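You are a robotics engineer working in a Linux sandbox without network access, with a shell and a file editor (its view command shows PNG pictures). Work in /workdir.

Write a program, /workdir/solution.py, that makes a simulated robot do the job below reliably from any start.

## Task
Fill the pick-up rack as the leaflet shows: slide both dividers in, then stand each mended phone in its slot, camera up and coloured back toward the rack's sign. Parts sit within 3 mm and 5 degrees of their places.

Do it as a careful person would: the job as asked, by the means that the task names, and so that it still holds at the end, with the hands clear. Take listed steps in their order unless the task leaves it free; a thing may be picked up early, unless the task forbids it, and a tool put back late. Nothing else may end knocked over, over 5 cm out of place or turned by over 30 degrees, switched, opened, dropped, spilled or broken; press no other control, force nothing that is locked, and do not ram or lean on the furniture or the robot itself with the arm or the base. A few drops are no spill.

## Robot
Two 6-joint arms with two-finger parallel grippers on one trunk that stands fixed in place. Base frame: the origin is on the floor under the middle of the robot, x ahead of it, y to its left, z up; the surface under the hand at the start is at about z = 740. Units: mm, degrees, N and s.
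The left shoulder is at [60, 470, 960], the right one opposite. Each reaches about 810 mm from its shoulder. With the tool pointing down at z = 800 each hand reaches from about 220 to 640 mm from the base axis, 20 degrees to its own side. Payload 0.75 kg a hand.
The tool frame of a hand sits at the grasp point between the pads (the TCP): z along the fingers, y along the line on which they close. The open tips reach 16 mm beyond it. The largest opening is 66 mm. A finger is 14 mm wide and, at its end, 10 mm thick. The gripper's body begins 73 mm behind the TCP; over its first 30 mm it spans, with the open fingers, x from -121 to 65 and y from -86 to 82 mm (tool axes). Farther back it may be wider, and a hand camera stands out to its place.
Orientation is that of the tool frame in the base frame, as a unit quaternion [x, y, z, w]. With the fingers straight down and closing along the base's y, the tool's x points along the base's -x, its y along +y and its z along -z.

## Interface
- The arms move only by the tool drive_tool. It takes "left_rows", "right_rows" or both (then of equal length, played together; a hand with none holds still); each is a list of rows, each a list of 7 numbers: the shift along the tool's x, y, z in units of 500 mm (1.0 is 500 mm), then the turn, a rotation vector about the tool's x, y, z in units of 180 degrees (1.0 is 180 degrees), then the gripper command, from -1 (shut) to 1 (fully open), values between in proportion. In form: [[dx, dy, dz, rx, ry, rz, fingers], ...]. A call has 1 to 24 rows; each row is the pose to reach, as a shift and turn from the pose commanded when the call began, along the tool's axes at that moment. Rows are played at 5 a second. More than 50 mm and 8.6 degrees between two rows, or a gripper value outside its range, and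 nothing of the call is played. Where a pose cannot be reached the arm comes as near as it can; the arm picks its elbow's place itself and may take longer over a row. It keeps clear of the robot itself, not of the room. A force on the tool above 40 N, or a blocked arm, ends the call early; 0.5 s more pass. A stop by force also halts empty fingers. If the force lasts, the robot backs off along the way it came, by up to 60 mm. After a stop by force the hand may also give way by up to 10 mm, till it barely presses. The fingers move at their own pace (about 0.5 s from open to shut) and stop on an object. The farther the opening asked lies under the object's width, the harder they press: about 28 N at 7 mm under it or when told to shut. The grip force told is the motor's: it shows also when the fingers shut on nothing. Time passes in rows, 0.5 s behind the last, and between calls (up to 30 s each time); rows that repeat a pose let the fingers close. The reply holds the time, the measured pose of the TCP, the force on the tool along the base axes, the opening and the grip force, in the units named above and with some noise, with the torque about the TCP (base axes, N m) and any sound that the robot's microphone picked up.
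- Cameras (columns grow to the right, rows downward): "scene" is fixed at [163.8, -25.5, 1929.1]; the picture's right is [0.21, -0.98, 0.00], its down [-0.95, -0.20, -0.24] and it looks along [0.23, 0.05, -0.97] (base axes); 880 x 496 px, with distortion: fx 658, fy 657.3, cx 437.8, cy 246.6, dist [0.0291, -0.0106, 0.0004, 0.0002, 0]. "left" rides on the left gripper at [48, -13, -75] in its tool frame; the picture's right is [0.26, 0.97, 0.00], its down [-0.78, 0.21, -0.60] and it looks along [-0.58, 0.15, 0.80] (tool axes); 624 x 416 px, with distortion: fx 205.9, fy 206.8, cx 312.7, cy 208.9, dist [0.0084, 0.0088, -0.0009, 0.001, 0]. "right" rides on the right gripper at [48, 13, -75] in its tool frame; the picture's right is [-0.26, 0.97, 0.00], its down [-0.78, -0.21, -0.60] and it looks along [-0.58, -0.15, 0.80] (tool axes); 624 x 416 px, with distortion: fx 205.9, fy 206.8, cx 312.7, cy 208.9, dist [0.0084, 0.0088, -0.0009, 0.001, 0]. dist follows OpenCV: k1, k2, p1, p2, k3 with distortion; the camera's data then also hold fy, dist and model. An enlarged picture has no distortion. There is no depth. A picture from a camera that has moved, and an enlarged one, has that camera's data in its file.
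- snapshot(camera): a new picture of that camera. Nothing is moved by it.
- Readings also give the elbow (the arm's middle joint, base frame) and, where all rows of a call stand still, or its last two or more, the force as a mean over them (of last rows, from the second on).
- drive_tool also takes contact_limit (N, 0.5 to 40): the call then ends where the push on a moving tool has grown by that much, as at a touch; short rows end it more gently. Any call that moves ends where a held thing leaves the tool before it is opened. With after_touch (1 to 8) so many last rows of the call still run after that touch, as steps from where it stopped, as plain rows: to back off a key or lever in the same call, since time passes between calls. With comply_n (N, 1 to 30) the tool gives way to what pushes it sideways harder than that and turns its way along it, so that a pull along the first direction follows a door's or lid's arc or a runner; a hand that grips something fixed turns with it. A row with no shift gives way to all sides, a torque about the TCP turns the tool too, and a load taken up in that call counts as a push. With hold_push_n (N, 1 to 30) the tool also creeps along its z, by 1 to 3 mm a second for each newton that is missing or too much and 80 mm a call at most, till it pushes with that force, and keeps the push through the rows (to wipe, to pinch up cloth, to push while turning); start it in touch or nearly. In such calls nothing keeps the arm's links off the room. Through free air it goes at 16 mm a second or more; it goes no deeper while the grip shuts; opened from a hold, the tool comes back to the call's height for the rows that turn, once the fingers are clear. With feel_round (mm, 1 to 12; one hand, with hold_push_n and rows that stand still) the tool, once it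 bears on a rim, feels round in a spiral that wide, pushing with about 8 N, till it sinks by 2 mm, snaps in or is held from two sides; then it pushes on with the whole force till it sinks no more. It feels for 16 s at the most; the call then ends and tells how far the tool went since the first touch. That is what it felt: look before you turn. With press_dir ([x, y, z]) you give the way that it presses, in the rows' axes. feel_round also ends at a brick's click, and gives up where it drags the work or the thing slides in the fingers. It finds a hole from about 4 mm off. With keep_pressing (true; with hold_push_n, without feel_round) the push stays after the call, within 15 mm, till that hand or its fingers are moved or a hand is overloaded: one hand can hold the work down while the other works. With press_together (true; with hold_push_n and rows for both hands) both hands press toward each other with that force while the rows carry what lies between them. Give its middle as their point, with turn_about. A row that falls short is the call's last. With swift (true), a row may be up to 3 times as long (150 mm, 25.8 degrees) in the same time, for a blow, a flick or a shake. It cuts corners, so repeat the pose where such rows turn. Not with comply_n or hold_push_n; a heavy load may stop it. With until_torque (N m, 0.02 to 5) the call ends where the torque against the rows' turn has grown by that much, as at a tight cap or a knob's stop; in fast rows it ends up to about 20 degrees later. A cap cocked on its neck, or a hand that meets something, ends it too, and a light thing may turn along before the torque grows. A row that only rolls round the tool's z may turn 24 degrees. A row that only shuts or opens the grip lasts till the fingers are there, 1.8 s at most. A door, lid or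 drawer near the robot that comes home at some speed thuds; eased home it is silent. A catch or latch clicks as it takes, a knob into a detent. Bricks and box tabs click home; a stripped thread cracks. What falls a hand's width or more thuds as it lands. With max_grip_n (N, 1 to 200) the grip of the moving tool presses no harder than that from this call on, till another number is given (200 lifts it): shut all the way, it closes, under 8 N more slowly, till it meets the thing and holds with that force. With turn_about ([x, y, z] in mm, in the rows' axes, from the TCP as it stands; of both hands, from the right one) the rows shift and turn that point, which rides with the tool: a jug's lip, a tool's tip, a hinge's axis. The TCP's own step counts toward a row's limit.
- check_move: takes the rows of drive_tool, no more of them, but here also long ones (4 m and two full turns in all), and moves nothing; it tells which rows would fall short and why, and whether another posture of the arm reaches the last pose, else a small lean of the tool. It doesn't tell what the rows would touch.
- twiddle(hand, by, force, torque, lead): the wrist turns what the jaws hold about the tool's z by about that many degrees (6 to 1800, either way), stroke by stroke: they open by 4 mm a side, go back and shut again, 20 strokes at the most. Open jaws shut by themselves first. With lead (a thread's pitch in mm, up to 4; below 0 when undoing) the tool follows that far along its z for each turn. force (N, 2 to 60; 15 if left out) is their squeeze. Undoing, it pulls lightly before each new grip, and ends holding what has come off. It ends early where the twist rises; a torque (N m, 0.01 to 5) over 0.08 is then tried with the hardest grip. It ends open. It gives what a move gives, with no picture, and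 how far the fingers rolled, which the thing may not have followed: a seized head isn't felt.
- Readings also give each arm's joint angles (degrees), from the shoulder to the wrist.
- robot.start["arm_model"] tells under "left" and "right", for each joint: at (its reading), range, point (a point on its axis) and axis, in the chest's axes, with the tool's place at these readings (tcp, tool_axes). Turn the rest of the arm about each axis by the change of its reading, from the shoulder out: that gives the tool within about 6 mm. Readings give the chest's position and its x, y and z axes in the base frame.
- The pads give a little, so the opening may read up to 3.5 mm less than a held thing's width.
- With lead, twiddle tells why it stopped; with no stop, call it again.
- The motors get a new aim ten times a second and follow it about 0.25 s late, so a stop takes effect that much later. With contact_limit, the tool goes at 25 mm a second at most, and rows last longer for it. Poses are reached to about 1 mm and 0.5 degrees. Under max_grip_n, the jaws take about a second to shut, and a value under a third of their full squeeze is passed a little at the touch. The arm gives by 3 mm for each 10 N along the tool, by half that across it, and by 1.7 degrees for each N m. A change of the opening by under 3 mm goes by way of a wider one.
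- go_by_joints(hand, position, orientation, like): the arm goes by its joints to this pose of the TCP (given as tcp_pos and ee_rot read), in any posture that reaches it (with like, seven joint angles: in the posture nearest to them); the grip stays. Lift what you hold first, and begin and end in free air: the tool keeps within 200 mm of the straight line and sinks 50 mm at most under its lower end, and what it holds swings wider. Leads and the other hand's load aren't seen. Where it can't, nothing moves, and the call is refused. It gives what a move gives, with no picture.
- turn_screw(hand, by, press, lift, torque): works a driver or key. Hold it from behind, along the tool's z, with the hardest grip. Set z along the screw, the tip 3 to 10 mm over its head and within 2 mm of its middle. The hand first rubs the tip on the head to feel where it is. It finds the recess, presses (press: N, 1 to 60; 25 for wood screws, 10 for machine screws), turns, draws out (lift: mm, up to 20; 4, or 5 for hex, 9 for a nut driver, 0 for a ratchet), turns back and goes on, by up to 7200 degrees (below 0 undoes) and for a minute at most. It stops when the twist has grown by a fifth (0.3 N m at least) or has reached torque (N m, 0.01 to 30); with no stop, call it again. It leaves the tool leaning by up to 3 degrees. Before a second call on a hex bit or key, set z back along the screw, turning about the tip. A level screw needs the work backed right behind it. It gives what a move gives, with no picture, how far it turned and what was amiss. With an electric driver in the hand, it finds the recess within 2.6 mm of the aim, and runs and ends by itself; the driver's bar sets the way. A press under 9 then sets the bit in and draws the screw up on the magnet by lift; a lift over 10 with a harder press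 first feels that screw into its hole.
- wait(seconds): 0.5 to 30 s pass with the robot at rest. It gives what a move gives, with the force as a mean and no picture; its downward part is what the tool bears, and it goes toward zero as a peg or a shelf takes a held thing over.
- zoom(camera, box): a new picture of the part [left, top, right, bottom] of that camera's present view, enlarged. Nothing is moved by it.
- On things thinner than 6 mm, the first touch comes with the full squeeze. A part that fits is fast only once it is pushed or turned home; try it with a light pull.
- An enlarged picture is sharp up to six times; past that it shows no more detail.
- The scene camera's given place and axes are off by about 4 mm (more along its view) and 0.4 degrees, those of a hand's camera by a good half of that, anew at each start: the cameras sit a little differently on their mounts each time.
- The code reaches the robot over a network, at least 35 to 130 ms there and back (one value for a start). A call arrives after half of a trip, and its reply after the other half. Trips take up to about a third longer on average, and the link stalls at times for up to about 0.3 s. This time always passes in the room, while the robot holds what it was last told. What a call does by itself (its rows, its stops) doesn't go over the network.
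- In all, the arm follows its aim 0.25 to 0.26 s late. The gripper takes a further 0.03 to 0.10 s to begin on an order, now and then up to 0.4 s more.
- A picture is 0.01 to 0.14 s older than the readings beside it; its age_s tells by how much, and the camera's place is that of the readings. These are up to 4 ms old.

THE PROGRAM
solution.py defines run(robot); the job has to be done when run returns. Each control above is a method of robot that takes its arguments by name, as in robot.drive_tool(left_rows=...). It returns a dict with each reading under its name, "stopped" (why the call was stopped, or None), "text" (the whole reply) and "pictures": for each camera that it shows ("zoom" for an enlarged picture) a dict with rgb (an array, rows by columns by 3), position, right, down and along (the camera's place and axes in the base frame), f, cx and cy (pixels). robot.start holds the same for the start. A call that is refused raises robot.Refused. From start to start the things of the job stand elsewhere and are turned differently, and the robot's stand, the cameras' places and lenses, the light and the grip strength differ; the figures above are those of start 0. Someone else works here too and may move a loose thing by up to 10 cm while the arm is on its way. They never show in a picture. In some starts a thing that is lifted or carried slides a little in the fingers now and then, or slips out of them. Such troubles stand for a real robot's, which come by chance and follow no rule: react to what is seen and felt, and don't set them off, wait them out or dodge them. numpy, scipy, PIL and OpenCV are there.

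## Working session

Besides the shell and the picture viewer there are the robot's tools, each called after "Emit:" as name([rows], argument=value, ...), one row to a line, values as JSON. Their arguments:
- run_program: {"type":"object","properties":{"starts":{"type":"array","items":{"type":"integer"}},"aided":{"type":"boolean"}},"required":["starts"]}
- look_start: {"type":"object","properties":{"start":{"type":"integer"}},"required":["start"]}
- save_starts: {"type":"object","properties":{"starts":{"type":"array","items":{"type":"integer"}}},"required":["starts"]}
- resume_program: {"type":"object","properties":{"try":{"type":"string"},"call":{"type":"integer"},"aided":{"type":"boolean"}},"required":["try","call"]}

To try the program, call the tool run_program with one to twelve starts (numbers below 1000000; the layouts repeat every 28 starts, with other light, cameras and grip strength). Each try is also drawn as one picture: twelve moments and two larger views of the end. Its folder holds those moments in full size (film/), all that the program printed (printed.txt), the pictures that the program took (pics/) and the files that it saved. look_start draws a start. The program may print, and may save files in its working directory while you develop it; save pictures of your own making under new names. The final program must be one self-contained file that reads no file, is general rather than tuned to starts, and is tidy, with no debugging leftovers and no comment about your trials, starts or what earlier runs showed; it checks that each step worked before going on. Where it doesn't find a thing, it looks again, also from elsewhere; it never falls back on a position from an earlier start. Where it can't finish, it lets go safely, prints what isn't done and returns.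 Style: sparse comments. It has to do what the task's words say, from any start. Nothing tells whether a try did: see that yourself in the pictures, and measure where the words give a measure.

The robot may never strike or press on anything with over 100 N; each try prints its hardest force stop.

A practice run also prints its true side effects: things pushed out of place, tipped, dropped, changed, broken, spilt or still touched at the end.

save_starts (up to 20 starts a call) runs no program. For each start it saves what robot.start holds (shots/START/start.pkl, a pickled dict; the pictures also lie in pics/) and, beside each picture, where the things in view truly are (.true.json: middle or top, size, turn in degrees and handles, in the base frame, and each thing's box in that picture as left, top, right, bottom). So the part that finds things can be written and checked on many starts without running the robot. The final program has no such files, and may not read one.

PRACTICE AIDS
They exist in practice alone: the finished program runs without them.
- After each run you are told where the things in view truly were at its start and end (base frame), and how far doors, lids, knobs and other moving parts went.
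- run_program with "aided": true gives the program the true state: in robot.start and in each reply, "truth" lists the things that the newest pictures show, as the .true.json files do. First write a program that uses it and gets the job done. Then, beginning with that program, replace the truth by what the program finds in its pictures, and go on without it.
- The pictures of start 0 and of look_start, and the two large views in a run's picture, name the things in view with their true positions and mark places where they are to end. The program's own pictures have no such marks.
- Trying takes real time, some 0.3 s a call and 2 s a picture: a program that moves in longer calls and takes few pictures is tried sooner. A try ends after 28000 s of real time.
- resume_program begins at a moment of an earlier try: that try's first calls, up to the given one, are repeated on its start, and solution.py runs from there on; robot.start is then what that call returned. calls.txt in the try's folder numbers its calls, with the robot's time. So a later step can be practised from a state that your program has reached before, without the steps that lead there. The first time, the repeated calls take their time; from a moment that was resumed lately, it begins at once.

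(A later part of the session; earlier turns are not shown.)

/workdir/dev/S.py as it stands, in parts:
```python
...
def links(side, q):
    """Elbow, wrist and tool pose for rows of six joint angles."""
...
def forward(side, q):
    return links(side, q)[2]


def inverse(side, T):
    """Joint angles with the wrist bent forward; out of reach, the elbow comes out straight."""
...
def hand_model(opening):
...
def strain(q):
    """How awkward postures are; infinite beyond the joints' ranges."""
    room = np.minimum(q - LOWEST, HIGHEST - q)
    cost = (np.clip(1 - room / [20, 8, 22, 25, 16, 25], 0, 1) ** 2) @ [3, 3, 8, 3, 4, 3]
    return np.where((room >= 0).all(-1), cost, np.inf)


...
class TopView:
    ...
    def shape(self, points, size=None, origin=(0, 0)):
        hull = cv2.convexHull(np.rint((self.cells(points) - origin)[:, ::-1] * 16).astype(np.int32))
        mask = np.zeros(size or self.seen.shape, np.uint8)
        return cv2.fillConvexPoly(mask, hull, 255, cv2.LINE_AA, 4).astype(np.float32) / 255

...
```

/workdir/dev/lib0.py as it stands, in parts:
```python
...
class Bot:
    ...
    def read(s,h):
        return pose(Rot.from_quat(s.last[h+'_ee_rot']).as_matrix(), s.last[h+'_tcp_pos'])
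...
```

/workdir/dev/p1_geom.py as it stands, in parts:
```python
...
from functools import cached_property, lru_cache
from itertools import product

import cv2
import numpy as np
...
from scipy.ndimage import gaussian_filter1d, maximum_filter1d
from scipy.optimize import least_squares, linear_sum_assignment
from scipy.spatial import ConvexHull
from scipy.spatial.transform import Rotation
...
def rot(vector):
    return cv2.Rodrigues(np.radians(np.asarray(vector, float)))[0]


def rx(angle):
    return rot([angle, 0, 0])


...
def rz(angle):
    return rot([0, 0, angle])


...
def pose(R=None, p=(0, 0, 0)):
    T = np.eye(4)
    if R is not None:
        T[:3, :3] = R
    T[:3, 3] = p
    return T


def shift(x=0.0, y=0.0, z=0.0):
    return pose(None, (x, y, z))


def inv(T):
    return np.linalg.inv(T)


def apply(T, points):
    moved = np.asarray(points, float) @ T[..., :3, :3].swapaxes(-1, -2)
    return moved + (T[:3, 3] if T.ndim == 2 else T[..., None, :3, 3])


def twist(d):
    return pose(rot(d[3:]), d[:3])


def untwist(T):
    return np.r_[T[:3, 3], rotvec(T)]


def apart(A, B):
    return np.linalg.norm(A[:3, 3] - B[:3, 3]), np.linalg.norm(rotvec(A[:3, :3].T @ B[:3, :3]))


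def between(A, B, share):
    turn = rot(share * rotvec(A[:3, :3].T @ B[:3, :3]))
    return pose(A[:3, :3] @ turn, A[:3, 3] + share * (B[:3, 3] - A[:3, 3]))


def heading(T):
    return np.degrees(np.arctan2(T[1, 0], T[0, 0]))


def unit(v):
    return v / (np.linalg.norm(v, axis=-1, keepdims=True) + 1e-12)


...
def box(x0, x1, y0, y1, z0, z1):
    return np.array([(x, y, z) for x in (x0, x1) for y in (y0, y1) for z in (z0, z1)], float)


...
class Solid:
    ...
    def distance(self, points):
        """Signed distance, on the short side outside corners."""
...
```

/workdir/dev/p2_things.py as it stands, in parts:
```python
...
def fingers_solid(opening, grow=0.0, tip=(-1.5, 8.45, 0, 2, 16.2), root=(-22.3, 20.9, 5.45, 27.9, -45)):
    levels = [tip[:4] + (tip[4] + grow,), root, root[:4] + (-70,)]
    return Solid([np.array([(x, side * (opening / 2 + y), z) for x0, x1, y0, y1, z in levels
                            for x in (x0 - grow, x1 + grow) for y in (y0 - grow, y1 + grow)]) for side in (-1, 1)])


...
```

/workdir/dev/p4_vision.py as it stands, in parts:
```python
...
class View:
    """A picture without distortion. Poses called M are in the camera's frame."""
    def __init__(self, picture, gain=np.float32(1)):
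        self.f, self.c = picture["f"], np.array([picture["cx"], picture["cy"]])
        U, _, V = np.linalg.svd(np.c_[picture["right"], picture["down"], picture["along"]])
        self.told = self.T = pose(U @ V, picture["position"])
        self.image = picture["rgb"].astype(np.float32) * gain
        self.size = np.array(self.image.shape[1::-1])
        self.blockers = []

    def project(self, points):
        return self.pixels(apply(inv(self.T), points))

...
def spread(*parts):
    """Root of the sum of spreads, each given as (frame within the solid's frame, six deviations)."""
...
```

View /workdir/pics/a.png

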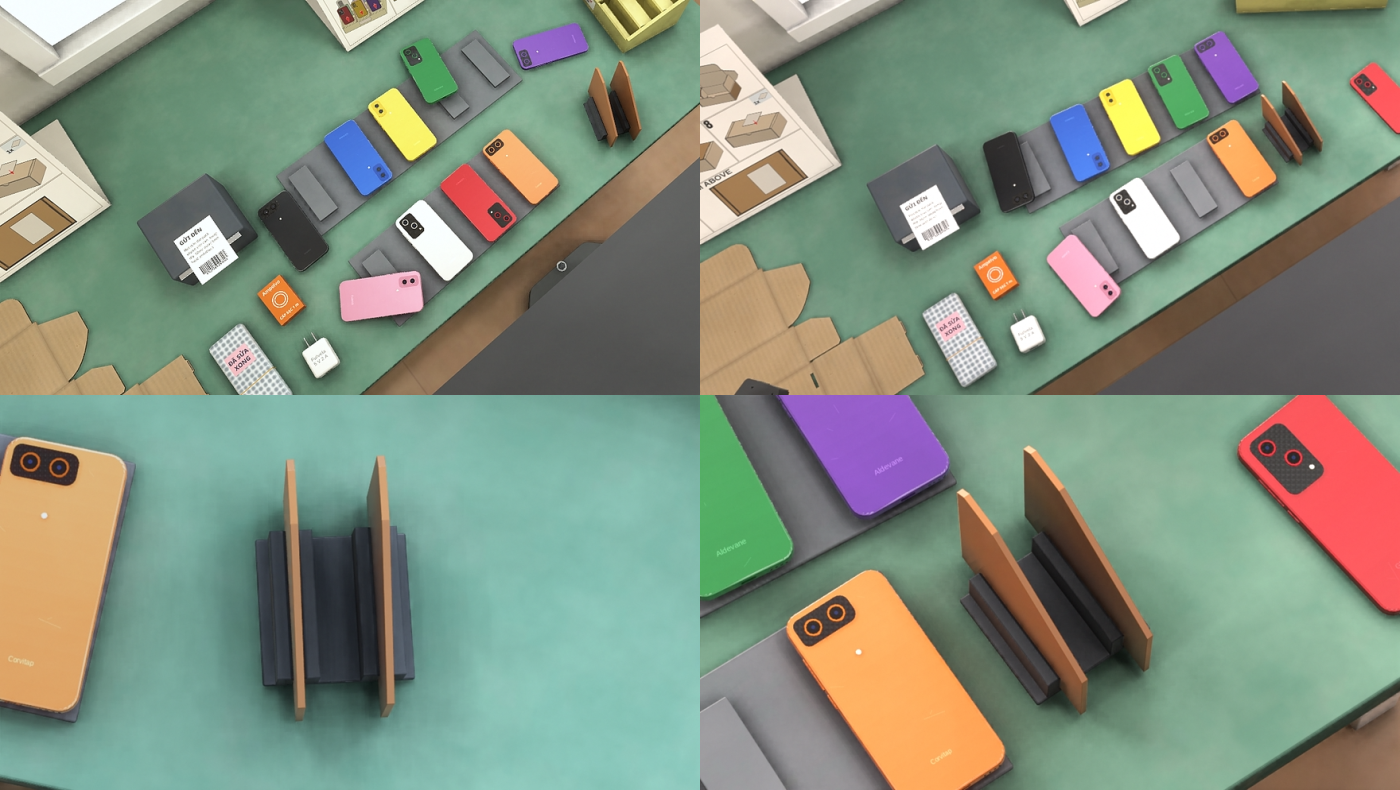

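```bash
cd /workdir/dev; cat > p6_control.py <<'E'


# ---------------------------------------------------------------- moving and looking


class Trouble(Exception):
    """A step did not work."""


class Lost(Trouble):
    """A held thing has left the hand."""


class Arm:
    """Joint angles q are as read; poses are true ones, as far as the calibration knows."""

    def __init__(self, side, start):
        self.side, self.errors = side, np.zeros(9)
        self.take(start)
        self.mount = self.lens = inv(forward(side, self.q)) @ View(start["pictures"][side]).told
        self.aim, self.opening = self.q.copy(), OPEN
        self.load = self.grasp = None
        self.friction = np.array([[0, 1.4, 0.25, 0, 0.1, 0], [0.15, 1.1, 0.55, 0.25, 0.35, 0.35]]).T
        self.doubt = np.array([np.diag([1.0, 0.03])] * 6)

    def take(self, reply):
        turn = Rotation.from_quat(reply[self.side + "_ee_rot"]).as_matrix()
        self.q = inverse(self.side, pose(turn, reply[self.side + "_tcp_pos"]))
        self.width = reply[self.side + "_gripper_width"]

    def tool(self, q=None, errors=None):
        errors = self.errors if errors is None else errors
        T = forward(self.side, (self.q if q is None else q) + errors[..., :6])
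        T[..., :3, 3] += errors[..., 6:]
        return T

    def joints(self, T):
        return inverse(self.side, shift(*-self.errors[6:]) @ T) - self.errors[:6]

    def load_pose(self):
        return self.tool() @ inv(self.grasp.G)

    def bones(self, q):
        elbow, wrist, T = links(self.side, q + self.errors[:6])
        chain = np.stack([(SHOULDER[self.side] + elbow) / 2, elbow, wrist, T[..., :3, 3] - 140 * T[..., :3, 2]], -2)
        return chain + self.errors[6:]

    def aims(self, path):
        """Commands that lead each joint by what its friction and sag will hold it back."""
        at, aim, way, out = self.q.copy(), self.aim.copy(), np.zeros(6), []
        for q in path:
            moves = abs(q - at) > 0.09
            way = np.where(moves, np.sign(q - at), way)
            aim = np.where(moves, q - self.friction[:, 0] + way * self.friction[:, 1], aim)
            at = np.where(moves, q, at)
            out.append(aim)
        return np.array(out), way

    def learn_friction(self, before, way):
        for j in np.flatnonzero(way):
            self.doubt[j] += np.diag([0.01, 0.002]) * (1 + min(abs(self.q - before).max(), 30) / 3)
            h = np.array([1, -way[j]])
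            surprise = self.q[j] - self.aim[j] - h @ self.friction[j]
            if abs(self.q[j] - before[j]) > 0.15 or surprise * way[j] < 0:
                gain = self.doubt[j] @ h / (h @ self.doubt[j] @ h + 0.03)
                self.friction[j] += gain * surprise
                self.friction[j, 1] = np.clip(self.friction[j, 1], 0, 2.2)
                self.doubt[j] -= np.outer(gain, h @ self.doubt[j])


def row_lengths(side, path):
    """How many rows at full speed each leg of a path of joint angles takes."""
    T = forward(side, path)
    cosine = (np.einsum("nij,nij->n", T[1:, :3, :3], T[:-1, :3, :3]) - 1) / 2
    return np.max([np.linalg.norm(np.diff(T[:, :3, 3], axis=0), axis=1) / 47,
                   np.degrees(np.arccos(cosine.clip(-1, 1))) / 8.2, abs(np.diff(path, axis=0)).max(1) / 12], 0)


def subdivide(path, step):
    return np.vstack([path[:1]] + [np.linspace(a, b, int(abs(b - a).max() / step) + 2)[1:]
                                   for a, b in zip(path[:-1], path[1:])])


class Calibration:
    """Joint zeros, base shifts and the scene camera's mount, fitted to sightings of things at rest."""

    SLICES = {"left": slice(0, 9), "right": slice(9, 18), "scene": slice(18, 24)}
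    PRIOR = np.array(([1, 0.5, 0.5, 3, 2, 3, 3, 3, 3] * 2) + [4, 4, 6, 0.4, 0.4, 0.4]) ** -2.0

    def __init__(self, arms):
        self.arms, self.values, self.marks = arms, np.zeros(24), []

    def camera(self, view, values=None):
        values = self.values[None, self.SLICES[view.camera]] if values is None else values
        if view.camera == "scene":
            return view.told @ np.array([twist(v) for v in values])
        return self.arms[view.camera].tool(view.q, values) @ self.arms[view.camera].lens

    def add(self, thing, view, fit):
        if thing.mark is None:
            thing.mark = SimpleNamespace(pose=view.T @ fit.M, level=thing.solid is RACK, sightings=[])
            self.marks.append(thing.mark)
        far = view.camera == "scene"
        own = [0.2] * 3 + [0.05] * 3 if thing.solid is RACK else [0.3] * 3 + ([4, 4, 0.3] if far else [0.7, 1.2, 0.2])
        root = spread((inv(fit.M), [0.5, 0.5, 5, 0.03, 0.03, 0.03] if far else [0.8] * 3 + [0.2] * 3), (np.eye(4), own))
        weight = inv(root @ root.T + 4 * inv(fit.information + 1e-3 * np.eye(6)))
        where = SimpleNamespace(camera=view.camera, told=view.told, q=view.q)
        thing.mark.sightings.append((where, fit.M, weight))

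    def solve(self):
        marks = [m for m in self.marks if len(m.sightings) > 1]
        for tolerance in 1e4, 300, 40, 20, 20:
            H = np.diag(np.r_[self.PRIOR, np.zeros(6 * len(marks))])
            pull = np.r_[-self.PRIOR * self.values, np.zeros(6 * len(marks))]
            for k, mark in enumerate(marks):
                own = np.arange(24 + 6 * k, 30 + 6 * k)
                if mark.level:
                    flat = pose(rz(heading(mark.pose)), [*mark.pose[:2, 3], TABLE])
                    H[own[2:5], own[2:5]] += 30
                    pull[own[2:5]] += 30 * untwist(inv(mark.pose) @ flat)[2:5]
                for view, M, weight in mark.sightings:
                    part = np.arange(24)[self.SLICES[view.camera]]
                    trials = self.values[part] + np.vstack([0 * part, 0.01 * np.eye(len(part))])
                    D = inv(mark.pose) @ self.camera(view, trials) @ M
                    r = np.c_[D[:, :3, 3], Rotation.from_matrix(D[:, :3, :3]).as_rotvec(degrees=True)]
                    J, index = np.c_[(r[1:] - r[0]).T / 0.01, -np.eye(6)], np.r_[part, own]
                    weight = weight / (1 + r[0] @ weight @ r[0] / tolerance)
                    H[np.ix_(index, index)] += J.T @ weight @ J
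                    pull[index] -= J.T @ weight @ r[0]
            step = np.linalg.solve(H, pull)
            self.values += step[:24]
            for mark, d in zip(marks, step[24:].reshape(-1, 6)):
                mark.pose = mark.pose @ twist(d)
        for side, arm in self.arms.items():
            arm.errors = self.values[self.SLICES[side]].copy()


class Rig:
    """The robot's arms and cameras."""

    def __init__(self, robot):
        self.robot = robot
        self.arms = {side: Arm(side, robot.start) for side in SIDES}
        self.left, self.right = self.arms.values()
        self.calibration = Calibration(self.arms)
        self.cameras = {name: View(picture) for name, picture in robot.start["pictures"].items()}
        self.gain = np.float32(1)

    def send(self, arm, aims, **options):
        base = inv(forward(arm.side, arm.aim))
        fingers = float(np.clip(2 * arm.opening / OPEN - 1, -1, 1))
        rows = [[*(untwist(base @ T) / ([500] * 3 + [180] * 3)).tolist(), fingers] for T in forward(arm.side, aims)]
        try:
            reply = self.robot.drive_tool(**{arm.side + "_rows": rows}, **options)
        except self.robot.Refused as refusal:
            raise Trouble(f"a move was refused: {refusal}")
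        for each in self.arms.values():
            each.take(reply)
        arm.aim = aims[-1].copy()
        if reply["stopped"]:
            arm.aim = arm.q - arm.friction[:, 0]
            arm.doubt[:, 0, 0] += 1
        if arm.load and abs(arm.width - arm.grasp.width + 1) > min(5, arm.grasp.width / 2):
            raise Lost(f"the {arm.load.name} has left the {arm.side} hand")
        return reply["stopped"]

    def drive(self, arm, path, speed=1.0, **options):
        """Follows joint angles, easing in and out. Returns why it was stopped, if so."""
        before = arm.q.copy()
        fine = subdivide(np.vstack([arm.q, path]), 0.4)
        aims, way = arm.aims(fine[1:])
        done = np.cumsum(row_lengths(arm.side, fine))
        asked = np.cumsum(row_lengths(arm.side, np.vstack([arm.aim, aims])))
        picks, i = [], -1
        while i < len(aims) - 1:
            at, led = (done[i], asked[i]) if picks else (0, 0)
            step = min(speed, 0.35 + 0.8 * at, 0.12 + 0.55 * (done[-1] - at))
            i = max(i + 1, min(np.searchsorted(done, at + step), np.searchsorted(asked, led + 1)) - 1)
            picks.append(i)
        for chunk in np.array_split(picks, (len(picks) - 1) // 21 + 1):
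            stopped = self.send(arm, aims[chunk], **options)
            if stopped:
                return stopped
        if not options:
            arm.learn_friction(before, way)
        return None

    def line(self, arm, T, speed=0.5, **options):
        start = arm.tool()
        count = int(max(np.divide(apart(start, T), (5, 2)))) + 1
        path = arm.joints(np.array([between(start, T, (k + 1) / count) for k in range(count)]))
        if (path < LOWEST - [5, 5, 8, 5, 8, 5]).any() or (path > HIGHEST + [5, 3, 8, 5, 4, 5]).any() or \
                abs(np.diff(path, axis=0, prepend=arm.q[None])).max() > 40:
            raise Trouble(f"the {arm.side} arm cannot get there in a straight line")
        return self.drive(arm, path, speed, **options)

    def settle(self, arm, T, points, tolerance=0.9, speed=0.5):
        """Goes to a pose, till these points of the tool lie within the tolerance across the tool."""
        for _ in range(6):
            off = apply(inv(T) @ arm.tool(), points) - points
            if np.linalg.norm(off * [1, 1, 0.5], axis=1).max() < tolerance:
                break
            if self.line(arm, T, speed):
                raise Trouble(f"the {arm.side} arm was stopped")

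    def grip(self, arm, opening):
        if opening != arm.opening:
            arm.opening = opening
            self.send(arm, np.array([arm.aim] * 2))

    def zoom(self, camera, points, margin=12):
        """An enlarged picture of these points."""
        full, arm = self.cameras[camera], self.arms.get(camera)
        if arm:
            full.T = arm.tool() @ arm.mount
        u = np.clip(full.project(points), 0, full.size)
        middle = (u.max(0) + u.min(0)) / 2
        half = np.maximum((u.max(0) - u.min(0)) / 2 + margin, full.size / 12)
        corners = np.r_[np.maximum(middle - half, 0), np.minimum(middle + half, full.size)]
        picture = self.robot.zoom(camera=camera, box=[int(c) for c in corners])["pictures"]["zoom"]
        view = View(picture, np.float32(1) if arm else self.gain)
        view.camera = camera
        if arm:
            view.q = arm.q = inverse(camera, view.told @ inv(arm.mount))
            view.blockers = [(fingers_solid(arm.width, 1.5), inv(arm.lens))]
        view.T = self.calibration.camera(view)[0]
        return view
E
python - <<'E'
s=open('/workdir/dev/p4_vision.py').read()
s=s.replace("        self.blockers = []\n\n    def project","        self.blockers, self.camera, self.q = [], None, None\n\n    def project")
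open('/workdir/dev/p4_vision.py','w').write(s)
s=open('/workdir/dev/p1_geom.py').read()
s=s.replace("from itertools import product\n","from itertools import product\nfrom types import SimpleNamespace\n").replace("from scipy.optimize import least_squares, linear_sum_assignment\n","from scipy.sparse.csgraph import dijkstra\n")
open('/workdir/dev/p1_geom.py','w').write(s)
E
cat > p7_plan.py <<'E'


# ---------------------------------------------------------------- grasps and paths

Grasp = namedtuple("Grasp", "G width opening cost")
STANDOFF, BONE = 60.0, 42.0


def flat_grasp(angle, x, y, flip, cost=0.0):
    """Across a phone's thickness, with the fingertips at x, y; angle 0 comes from the camera end."""
    return Grasp(pose(rz(angle) @ rx(90) @ rz(flip), (x, y, 0)) @ shift(-PAD_X, 0, -TIP), 8.0, 32.0, cost)


def edge_grasp(angle, y, flip, cost=0.0):
    """Across a phone's width; angle 0 comes from the camera end, 90 from the back."""
    return Grasp(pose(rx(90 + angle) @ rz(90 + flip), (0, y, 0)) @ shift(-PAD_X, 0, 9 - TIP), 59.0, OPEN, cost)


RELAYS = [flat_grasp(angle, x, y, flip, cost) for flip in (0, 180) for angle, x, y, cost in (
    (180, 0, -20, 0.5), (150, -3, -24, 1), (-150, 3, -24, 1), (180, 0, -36, 1.5), (0, 0, 26, 2),
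    (90, 0, -30, 1), (-90, 0, -30, 1), (90, 0, 0, 0), (-90, 0, 0, 0), (90, 0, 32, 2), (-90, 0, 32, 2))]
FINALS = [flat_grasp(angle, -0.25 * angle, y, flip, abs(angle) / 10 + cost) for angle in range(-50, 51, 10)
          for y, cost in ((38, 0), (47, 3)) for flip in (0, 180)]
FINALS += [edge_grasp(angle, 46, flip, 9 + abs(angle) / 10) for angle in range(-40, 41, 10) for flip in (0, 180)]
DIVIDER_GRASPS = [Grasp(pose(rx(180 + angle) @ rz(90 + flip), (0, 21, 83 + abs(angle) / 10)) @ shift(-PAD_X, 0, -TIP),
                        3.0, 26.0, abs(angle) / 10) for angle in range(-40, 41, 10) for flip in (0, 180)]


def hand_gap(solid, T, opening, spare=8):
    """Room between a solid and a hand at these poses; the hand's body is given more to spare."""
    hand = hand_model(round(opening))
    return np.minimum(solid.distance(apply(T, hand.fingers)).min(-1),
                      solid.distance(apply(T, hand.body)).min(-1) - spare)


def backed(T, distances):
    return T @ np.array([shift(z=-d) for d in distances])


MEETINGS = {}


def meeting_cost(giver, taker):
    """Infinite where two hands have no room on one phone."""
    key = giver.G.tobytes(), taker.G.tobytes()
    if key not in MEETINGS:
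        gap = min(hand_gap(hand_model(round(a.opening)).solid, backed(inv(a.G) @ b.G, (0, 30, 60)), b.opening).min()
                  for a, b in ((giver, taker), (taker, giver)))
        MEETINGS[key] = 6 + taker.cost + max(14 - gap, 0) / 2 if gap > 6 else np.inf
    return MEETINGS[key]


def relay(side, grasp, finals):
    """The cheapest grasps, in turn from hand to hand, that end with a final one in the right hand."""
    chains = [(0.0, [grasp])]
    for count in range(4):
        if (side == "left") == (count % 2 == 0):
            ends = [(cost + meeting_cost(chain[-1], final) + extra, chain[1:] + [final])
                    for cost, chain in chains for final, extra in finals]
            best = min(ends, key=lambda end: end[0], default=(np.inf, None))
            if best[0] < np.inf or count > 1:
                return best
        chains = [min(((cost + meeting_cost(chain[-1], step), chain + [step]) for cost, chain in chains),
                      key=lambda c: c[0], default=(np.inf, None)) for step in RELAYS]
        chains = [c for c in chains if c[0] < np.inf]
    return np.inf, None


def bone_points(bones):
    share = np.linspace(0, 1, 8)[:, None]
    return (bones[..., :-1, None, :] * (1 - share) + bones[..., 1:, None, :] * share).reshape(*bones.shape[:-2], -1, 3)


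def arm_pieces(arm, q=None, opening=None):
    q = arm.q if q is None else q
    ball = box(-1, 1, -1, 1, -1, 1) * 0.8 * BONE
    bones = arm.bones(q)
    hand = hand_model(round(arm.width if opening is None else opening))
    return [apply(arm.tool(q), piece) for piece in hand.solid.corners] + \
        [np.vstack([a + ball, b + ball]) for a, b in zip(bones[:-1], bones[1:])]


def arm_gap(world, arm, q, opening, grasp=None, load=None):
    T = arm.tool(q)
    gap = np.minimum(hand_gap(world, T, opening), world.distance(bone_points(arm.bones(q))).min(-1) - BONE)
    if load:
        gap = np.minimum(gap, world.distance(apply(T @ inv(grasp.G), load.hull_points)).min(-1))
    return gap


def duration(a, b):
    return (abs(b - a) / [5, 5, 6, 9, 8, 9]).max(-1) + 0.02 * abs(b - a).sum(-1)


def find_path(world, arm, goal, safe_area, rng, margin=25):
    """Joint angles from where the arm is to the goal, clear of the world. A load keeps over the safe area."""
    def gaps(q):
        return arm_gap(world, arm, q, max(arm.width, arm.opening), arm.grasp, arm.load)

    ends = np.array([arm.q, goal])
    end_gaps, end_poses = gaps(ends), arm.tool(ends)
    nodes = list(ends)
    for T in end_poses:
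        out = unit((T[:3, 3] - SHOULDER[arm.side]) * [1, 1, 0])
        for up, back, pitch in product((0, 45, 100, 170), (0, 60, 140), (0, 15, 35)):
            nodes.append(arm.joints(pose(rot(np.cross(out, [0, 0, pitch])) @ T[:3, :3],
                                         T[:3, 3] - back * out + [0, 0, up])))
    nodes = np.array(nodes)
    pairs = nodes[rng.integers(len(nodes), size=(2, 80))]
    nodes = np.vstack([nodes, pairs[0] + rng.random((80, 6)) * (pairs[1] - pairs[0])])

    def clear(q):
        T = arm.tool(q)
        away = np.linalg.norm(T[:, None, :3, 3] - end_poses[:, :3, 3], axis=2) + abs(q[:, None] - ends).max(2)
        return gaps(q) > np.minimum(margin, (np.minimum(end_gaps - 1.5, 0.7 * end_gaps) + 0.1 * away).min(1))

    nodes = nodes[np.isfinite(strain(nodes)) | (np.arange(len(nodes)) < 2)]
    nodes = nodes[clear(nodes) | (np.arange(len(nodes)) < 2)]
    cost = duration(nodes[:, None], nodes) + 1
    checked = set()
    while len(checked) < 400:
        length, previous = dijkstra(cost, indices=1, return_predecessors=True)
        if not np.isfinite(length[0]):
            break
        route = [0]
        while route[-1] != 1:
            route.append(previous[route[-1]])
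        fresh = [leg for leg in map(frozenset, zip(route, route[1:])) if leg not in checked]
        if not fresh:
            return nodes[route[1:]]
        checked.add(fresh[0])
        i, j = fresh[0]
        q = subdivide(nodes[[i, j]], 1.5)
        if not (clear(q[::5]).all() and clear(q).all()):
            cost[i, j] = cost[j, i] = np.inf
        elif arm.load:
            at = (arm.tool(q) @ inv(arm.grasp.G))[:, :3, 3]
            cost[i, j] = cost[j, i] = cost[i, j] * (1 + safe_area.distance(at).clip(0).mean() / 20)
    raise Trouble(f"no clear way for the {arm.side} arm")
E
```

```text
(no output)
```

```bash
cd /workdir/dev; ls -la; cat p1_geom.py p2_things.py p3_arm.py
```

```text
total 113992
drwxr-xr-x 2 agent agent      4096 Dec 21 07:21 .
drwxr-xr-x 7 agent agent      4096 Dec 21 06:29 ..
-rw-r--r-- 1 agent agent     28885 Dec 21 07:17 S.py
-rw-r--r-- 1 agent agent      1100 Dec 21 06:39 an2.py
-rw-r--r-- 1 agent agent       526 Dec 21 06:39 an2b.py
-rw-r--r-- 1 agent agent       872 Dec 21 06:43 an3.py
-rw-r--r-- 1 agent agent      3241 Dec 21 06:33 ba0.py
-rw-r--r-- 1 agent agent      1379 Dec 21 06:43 ba1.py
-rw-r--r-- 1 agent agent       371 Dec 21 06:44 cal1.py
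-rw-r--r-- 1 agent agent      1144 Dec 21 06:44 cal2.py
-rw-r--r-- 1 agent agent     17807 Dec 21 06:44 cal4.pkl
-rw-r--r-- 1 agent agent     70042 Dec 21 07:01 cal5.pkl
-rw-r--r-- 1 agent agent       254 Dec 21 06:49 data.py
-rw-r--r-- 1 agent agent      1008 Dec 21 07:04 dv.py
-rw-r--r-- 1 agent agent      1661 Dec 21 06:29 e1.py
-rw-r--r-- 1 agent agent      1600 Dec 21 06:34 e2.py
-rw-r--r-- 1 agent agent      3503 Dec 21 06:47 e3.py
-rw-r--r-- 1 agent agent      3552 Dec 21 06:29 lib0.py
-rw-r--r-- 1 agent agent        40 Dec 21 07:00 mk.sh
-rw-r--r-- 1 agent agent       716 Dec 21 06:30 mont.py
-rw-r--r-- 1 agent agent      4873 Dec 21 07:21 p1_geom.py
-rw-r--r-- 1 agent agent      2559 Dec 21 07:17 p2_things.py
-rw-r--r-- 1 agent agent      3081 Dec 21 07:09 p3_arm.py
-rw-r--r-- 1 agent agent     13821 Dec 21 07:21 p4_vision.py
-rw-r--r-- 1 agent agent      4596 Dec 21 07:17 p5_scene.py
-rw-r--r-- 1 agent agent     10884 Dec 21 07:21 p6_control.py
-rw-r--r-- 1 agent agent      6405 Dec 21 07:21 p7_plan.py
-rw-r--r-- 1 agent agent     64149 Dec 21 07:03 ph5.pkl
-rw-r--r-- 1 agent agent       540 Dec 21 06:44 rp.pkl
-rw-r--r-- 1 agent agent       387 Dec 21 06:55 t1.py
-rw-r--r-- 1 agent agent      2495 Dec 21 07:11 t10.py
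-rw-r--r-- 1 agent agent      1609 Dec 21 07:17 t11.py
-rw-r--r-- 1 agent agent       993 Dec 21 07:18 t12.py
-rw-r--r-- 1 agent agent       648 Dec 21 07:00 t2.py
-rw-r--r-- 1 agent agent       849 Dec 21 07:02 t3.py
-rw-r--r-- 1 agent agent      2821 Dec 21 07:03 t4.py
-rw-r--r-- 1 agent agent      1073 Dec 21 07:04 t5.py
-rw-r--r-- 1 agent agent      1133 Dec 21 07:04 t6.py
-rw-r--r-- 1 agent agent       595 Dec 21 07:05 t7.py
-rw-r--r-- 1 agent agent      2125 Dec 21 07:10 t8.py
-rw-r--r-- 1 agent agent       744 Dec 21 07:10 t9.py
-rw-r--r-- 1 agent agent       984 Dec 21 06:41 top.py
-rw-r--r-- 1 agent agent 116338020 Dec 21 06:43 views4.pkl
-rw-r--r-- 1 agent agent      7131 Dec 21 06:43 vis0.py
from collections import namedtuple
from functools import cached_property, lru_cache
from itertools import product
from types import SimpleNamespace

import cv2
import numpy as np
from scipy.fft import irfft2, next_fast_len, rfft2
from scipy.ndimage import gaussian_filter1d, maximum_filter1d
from scipy.sparse.csgraph import dijkstra
from scipy.spatial import ConvexHull
from scipy.spatial.transform import Rotation

# ---------------------------------------------------------------- poses


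def rot(vector):
    return cv2.Rodrigues(np.radians(np.asarray(vector, float)))[0]


def rx(angle):
    return rot([angle, 0, 0])


def ry(angle):
    return rot([0, angle, 0])


def rz(angle):
    return rot([0, 0, angle])


def rotvec(R):
    return np.degrees(Rotation.from_matrix(R[:3, :3]).as_rotvec())


def pose(R=None, p=(0, 0, 0)):
    T = np.eye(4)
    if R is not None:
        T[:3, :3] = R
    T[:3, 3] = p
    return T


def shift(x=0.0, y=0.0, z=0.0):
    return pose(None, (x, y, z))


def inv(T):
    return np.linalg.inv(T)


def apply(T, points):
    moved = np.asarray(points, float) @ T[..., :3, :3].swapaxes(-1, -2)
    return moved + (T[:3, 3] if T.ndim == 2 else T[..., None, :3, 3])


def twist(d):
    return pose(rot(d[3:]), d[:3])


def untwist(T):
    return np.r_[T[:3, 3], rotvec(T)]


def apart(A, B):
    return np.linalg.norm(A[:3, 3] - B[:3, 3]), np.linalg.norm(rotvec(A[:3, :3].T @ B[:3, :3]))


def between(A, B, share):
    turn = rot(share * rotvec(A[:3, :3].T @ B[:3, :3]))
    return pose(A[:3, :3] @ turn, A[:3, 3] + share * (B[:3, 3] - A[:3, 3]))


def heading(T):
    return np.degrees(np.arctan2(T[1, 0], T[0, 0]))


def unit(v):
    return v / (np.linalg.norm(v, axis=-1, keepdims=True) + 1e-12)


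def wrap(angle):
    return (angle + 180) % 360 - 180


# ---------------------------------------------------------------- solids


def box(x0, x1, y0, y1, z0, z1):
    return np.array([(x, y, z) for x in (x0, x1) for y in (y0, y1) for z in (z0, z1)], float)


def prism(outline, x0, x1):
    return np.array([(x, y, z) for x in (x0, x1) for y, z in outline], float)


def lattice(corners, spacing):
    """Points all through a box-like piece."""
    points = corners.reshape(2, 2, 2, 3)
    for axis in range(3):
        a, b = np.split(points, 2, axis)
        count = int(np.linalg.norm(b - a, axis=-1).max() / spacing) + 2
        points = np.concatenate([a + share * (b - a) for share in np.linspace(0, 1, count)], axis)
    return points.reshape(-1, 3)


class Solid:
    """A union of convex pieces, each given by its corners."""

    def __init__(self, corners):
        self.corners = list(corners)
        self.points = np.vstack(corners)
        self.hulls = [ConvexHull(piece) for piece in corners]
        self.pieces = [h.equations[np.unique(h.equations.round(4) + 0.0, axis=0, return_index=True)[1]]
                       for h in self.hulls]
        self.planes = np.vstack(self.pieces)
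        self.first = np.cumsum([0] + [len(p) for p in self.pieces])

    @cached_property
    def edges(self):
        """For each edge its ends, the normals of its two faces and the middle of its piece."""
        return np.array([np.vstack([h.points[np.delete(ends, k)], h.equations[[i, j], :3], h.points.mean(0)])
                         for h in self.hulls for i, ends in enumerate(h.simplices)
                         for k, j in enumerate(h.neighbors[i])
                         if j > i and h.equations[i, :3] @ h.equations[j, :3] < 0.99])

    def cast(self, origin, rays):
        """Distance factor and plane number of the first hit of each ray (inf and -1 for none)."""
        rays = np.ascontiguousarray(rays.T, np.float32)
        best = np.full(rays.shape[1], np.inf, np.float32)
        face = np.full(rays.shape[1], -1)
        for planes, first in zip(self.pieces, self.first):
            height = (planes[:, :3] @ origin + planes[:, 3]).astype(np.float32)
            front = np.flatnonzero(height > 0)
            if not len(front):
                continue
            rate = (-planes[:, :3].T / np.where(abs(height) < 1e-6, -1e-6, height)).T.astype(np.float32) @ rays
            enter = rate[front].min(0)
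            hit = np.flatnonzero((enter > np.maximum(rate[height <= 0].max(0), 1e-9)) & (enter > 1 / best))
            best[hit] = 1 / enter[hit]
            face[hit] = first + front[rate[front][:, hit].argmin(0)]
        return best, face

    def distance(self, points):
        """Signed distance, on the short side outside corners."""
        flat = np.ascontiguousarray(points.reshape(-1, 3).T, np.float32)
        nearest = np.full(flat.shape[1], np.inf, np.float32)
        for planes in self.pieces:
            planes = planes.astype(np.float32)
            np.minimum(nearest, (planes[:, :3] @ flat + planes[:, 3:]).max(0), out=nearest)
        return nearest.reshape(points.shape[:-1])


# ---------------------------------------------------------------- the things

TABLE = 740.0
LEAFLET = (("white", "blue", "orange"), ("green", "pink", "black"), ("red", "yellow", "purple"))
COLOURS = {
    "white": (227, 222, 210), "blue": (66, 108, 198), "orange": (250, 148, 72),
    "green": (72, 150, 90), "pink": (220, 150, 175), "black": (56, 55, 54),
    "red": (202, 55, 61), "yellow": (246, 224, 76), "purple": (118, 74, 168),
    "divider": (128, 84, 52), "finger": (30, 30, 30), "rack": (190, 186, 118), "table": (95, 130, 104),
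}
SLOT_X, SLOT_Y, GROOVE_X = (-83.4, 0.0, 83.4), (40.0, 0.0, -40.0), 41.7
STEPS = (93.0, 82.2, 64.3, 46.3)


def rack_solid():
    """Origin on the table under its middle; y points from the sign to the back."""
    foot, wide = 3.5, 58.3
    end = [(-wide, foot), (-wide, 50.1), (40.1, 97), (wide, 97), (wide, foot)]
    pieces = [prism(end, -129, -122.7), prism(end, 122.7, 129), box(-128, 128, -57, 57, foot, 8),
              box(-128, 128, -wide + 0.01, -54.9, foot, STEPS[3] - 2.7),
              box(-128, 128, 54.9, wide - 0.01, foot, STEPS[0] - 2.7)]
    for a, b in (-122.7, -44), (-39.4, 39.4), (44, 122.7):
        for (c, d), top in zip(((46.1, wide), (6.1, 33.9), (-33.9, -6.1), (-wide, -46.1)), STEPS):
            pieces.append(np.vstack([box(a, b, c, d, foot, top - 2.7),
                                     box(a + 1.25, b - 1.25, c + 2.25, d - 2.25, top - 1, top)]))
    return Solid(pieces)


def phone_solid(wide=29.4, long=62.5, thick=3.9, radius=8.8):
    """Origin in its middle; y points to the camera end, z out of the coloured back."""
    arc = np.radians(np.linspace(0, 90, 5))
    return Solid([np.array([(sx * (wide + radius * (np.cos(a) - 1)), sy * (long + radius * (np.sin(a) - 1)), z)
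                            for a in arc for sx in (-1, 1) for sy in (-1, 1) for z in (-thick, thick)])])


def divider_solid(low=56.6, knee=24.0, long=52.5, high=104.0):
    """Origin in the middle of its foot; y points to the high end."""
    return Solid([prism([(-long, 0), (-long, low), (knee, high), (long, high), (long, 0)], -1.5, 1.5)])


def fingers_solid(opening, grow=0.0, tip=(-1.5, 8.45, 0, 2, 16.2), root=(-22.3, 20.9, 5.45, 27.9, -45)):
    levels = [tip[:4] + (tip[4] + grow,), root, root[:4] + (-70,)]
    return Solid([np.array([(x, side * (opening / 2 + y), z) for x0, x1, y0, y1, z in levels
                            for x in (x0 - grow, x1 + grow) for y in (y0 - grow, y1 + grow)]) for side in (-1, 1)])


RACK, PHONE, DIVIDER = rack_solid(), phone_solid(), divider_solid()


# ---------------------------------------------------------------- arm geometry

SIDES = ("left", "right")
SHOULDER = {"left": np.array([60.0, 470, 960]), "right": np.array([60.0, -470, 960])}
UPPER, FORE, HAND, BEND = 305.94, 300.0, 199.7, 11.31


def turns(axis, angles):
    a = np.radians(angles)
    i, j = (axis + 1) % 3, (axis + 2) % 3
    R = np.zeros(np.shape(a) + (3, 3))
    R[..., axis, axis] = 1
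    R[..., i, i] = R[..., j, j] = np.cos(a)
    R[..., j, i], R[..., i, j] = np.sin(a), -np.sin(a)
    return R


def links(side, q):
    """Elbow, wrist and tool pose for rows of six joint angles."""
    base = turns(2, q[..., 0])
    elbow = SHOULDER[side] + UPPER * (base @ turns(1, q[..., 1] + BEND))[..., 2]
    fore = base @ turns(1, q[..., 1] + q[..., 2])
    wrist = elbow + FORE * fore[..., 2]
    T = np.zeros(q.shape[:-1] + (4, 4))
    T[..., :3, :3] = fore @ turns(2, q[..., 3]) @ turns(1, q[..., 4]) @ turns(2, q[..., 5])
    T[..., :3, 3] = wrist + HAND * T[..., :3, 2]
    T[..., 3, 3] = 1
    return elbow, wrist, T


def forward(side, q):
    return links(side, q)[2]


def inverse(side, T):
    """Joint angles with the wrist bent forward; out of reach, the elbow comes out straight."""
    w = T[..., :3, 3] - HAND * T[..., :3, 2] - SHOULDER[side]
    d = np.linalg.norm(w, axis=-1)
    elbow = np.arccos(np.clip((d * d - UPPER ** 2 - FORE ** 2) / (2 * UPPER * FORE), -1, 1))
    lean = np.arccos(w[..., 2] / d) - np.arctan2(FORE * np.sin(elbow), UPPER + FORE * np.cos(elbow))
    swing = np.arctan2(w[..., 1], w[..., 0])
    fore = turns(2, np.degrees(swing)) @ turns(1, np.degrees(lean + elbow))
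    M = fore.swapaxes(-1, -2) @ T[..., :3, :3]
    q = [swing, lean, elbow, np.arctan2(M[..., 1, 2], M[..., 0, 2]), np.arccos(np.clip(M[..., 2, 2], -1, 1)),
         np.arctan2(M[..., 2, 1], -M[..., 2, 0])]
    return np.degrees(np.stack(q, -1)) + [0, -BEND, BEND, 0, 0, 0]


LOWEST, HIGHEST = np.array([-120, -95, 26, -168, 14, -169]), np.array([120, 66, 165, 168, 121, 169])
OPEN, PAD_X, TIP = 66.0, 3.5, 16.2
BODY = [box(-40, 40, -86, 86, -100, -73), box(38, 67, -29, 29, -99, -69), box(-121, -40, -22, 22, -125, -88),
        box(-36, 36, -36, 36, -165, -100)]
Hand = namedtuple("Hand", "solid fingers body")


@lru_cache(None)
def hand_model(opening):
    pieces = []
    for side in -1, 1:
        levels = (PAD_X - 6, PAD_X + 6, 4, TIP), (-27, 27, 29, -50), (-30, 30, 30, -73)
        for pair in levels[:2], levels[1:]:
            pieces.append(np.array([(level[i], side * (opening / 2 + k * level[2]), level[3])
                                    for i in (0, 1) for k in (0, 1) for level in pair]))
    return Hand(Solid(pieces + BODY), np.vstack([lattice(p, 12) for p in pieces[::2]]),
                np.vstack([lattice(p, 28) for p in pieces[1::2] + BODY]))


def strain(q):
    """How awkward postures are; infinite beyond the joints' ranges."""
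    room = np.minimum(q - LOWEST, HIGHEST - q)
    cost = (np.clip(1 - room / [20, 8, 22, 25, 16, 25], 0, 1) ** 2) @ [3, 3, 8, 3, 4, 3]
    return np.where((room >= 0).all(-1), cost, np.inf)
```

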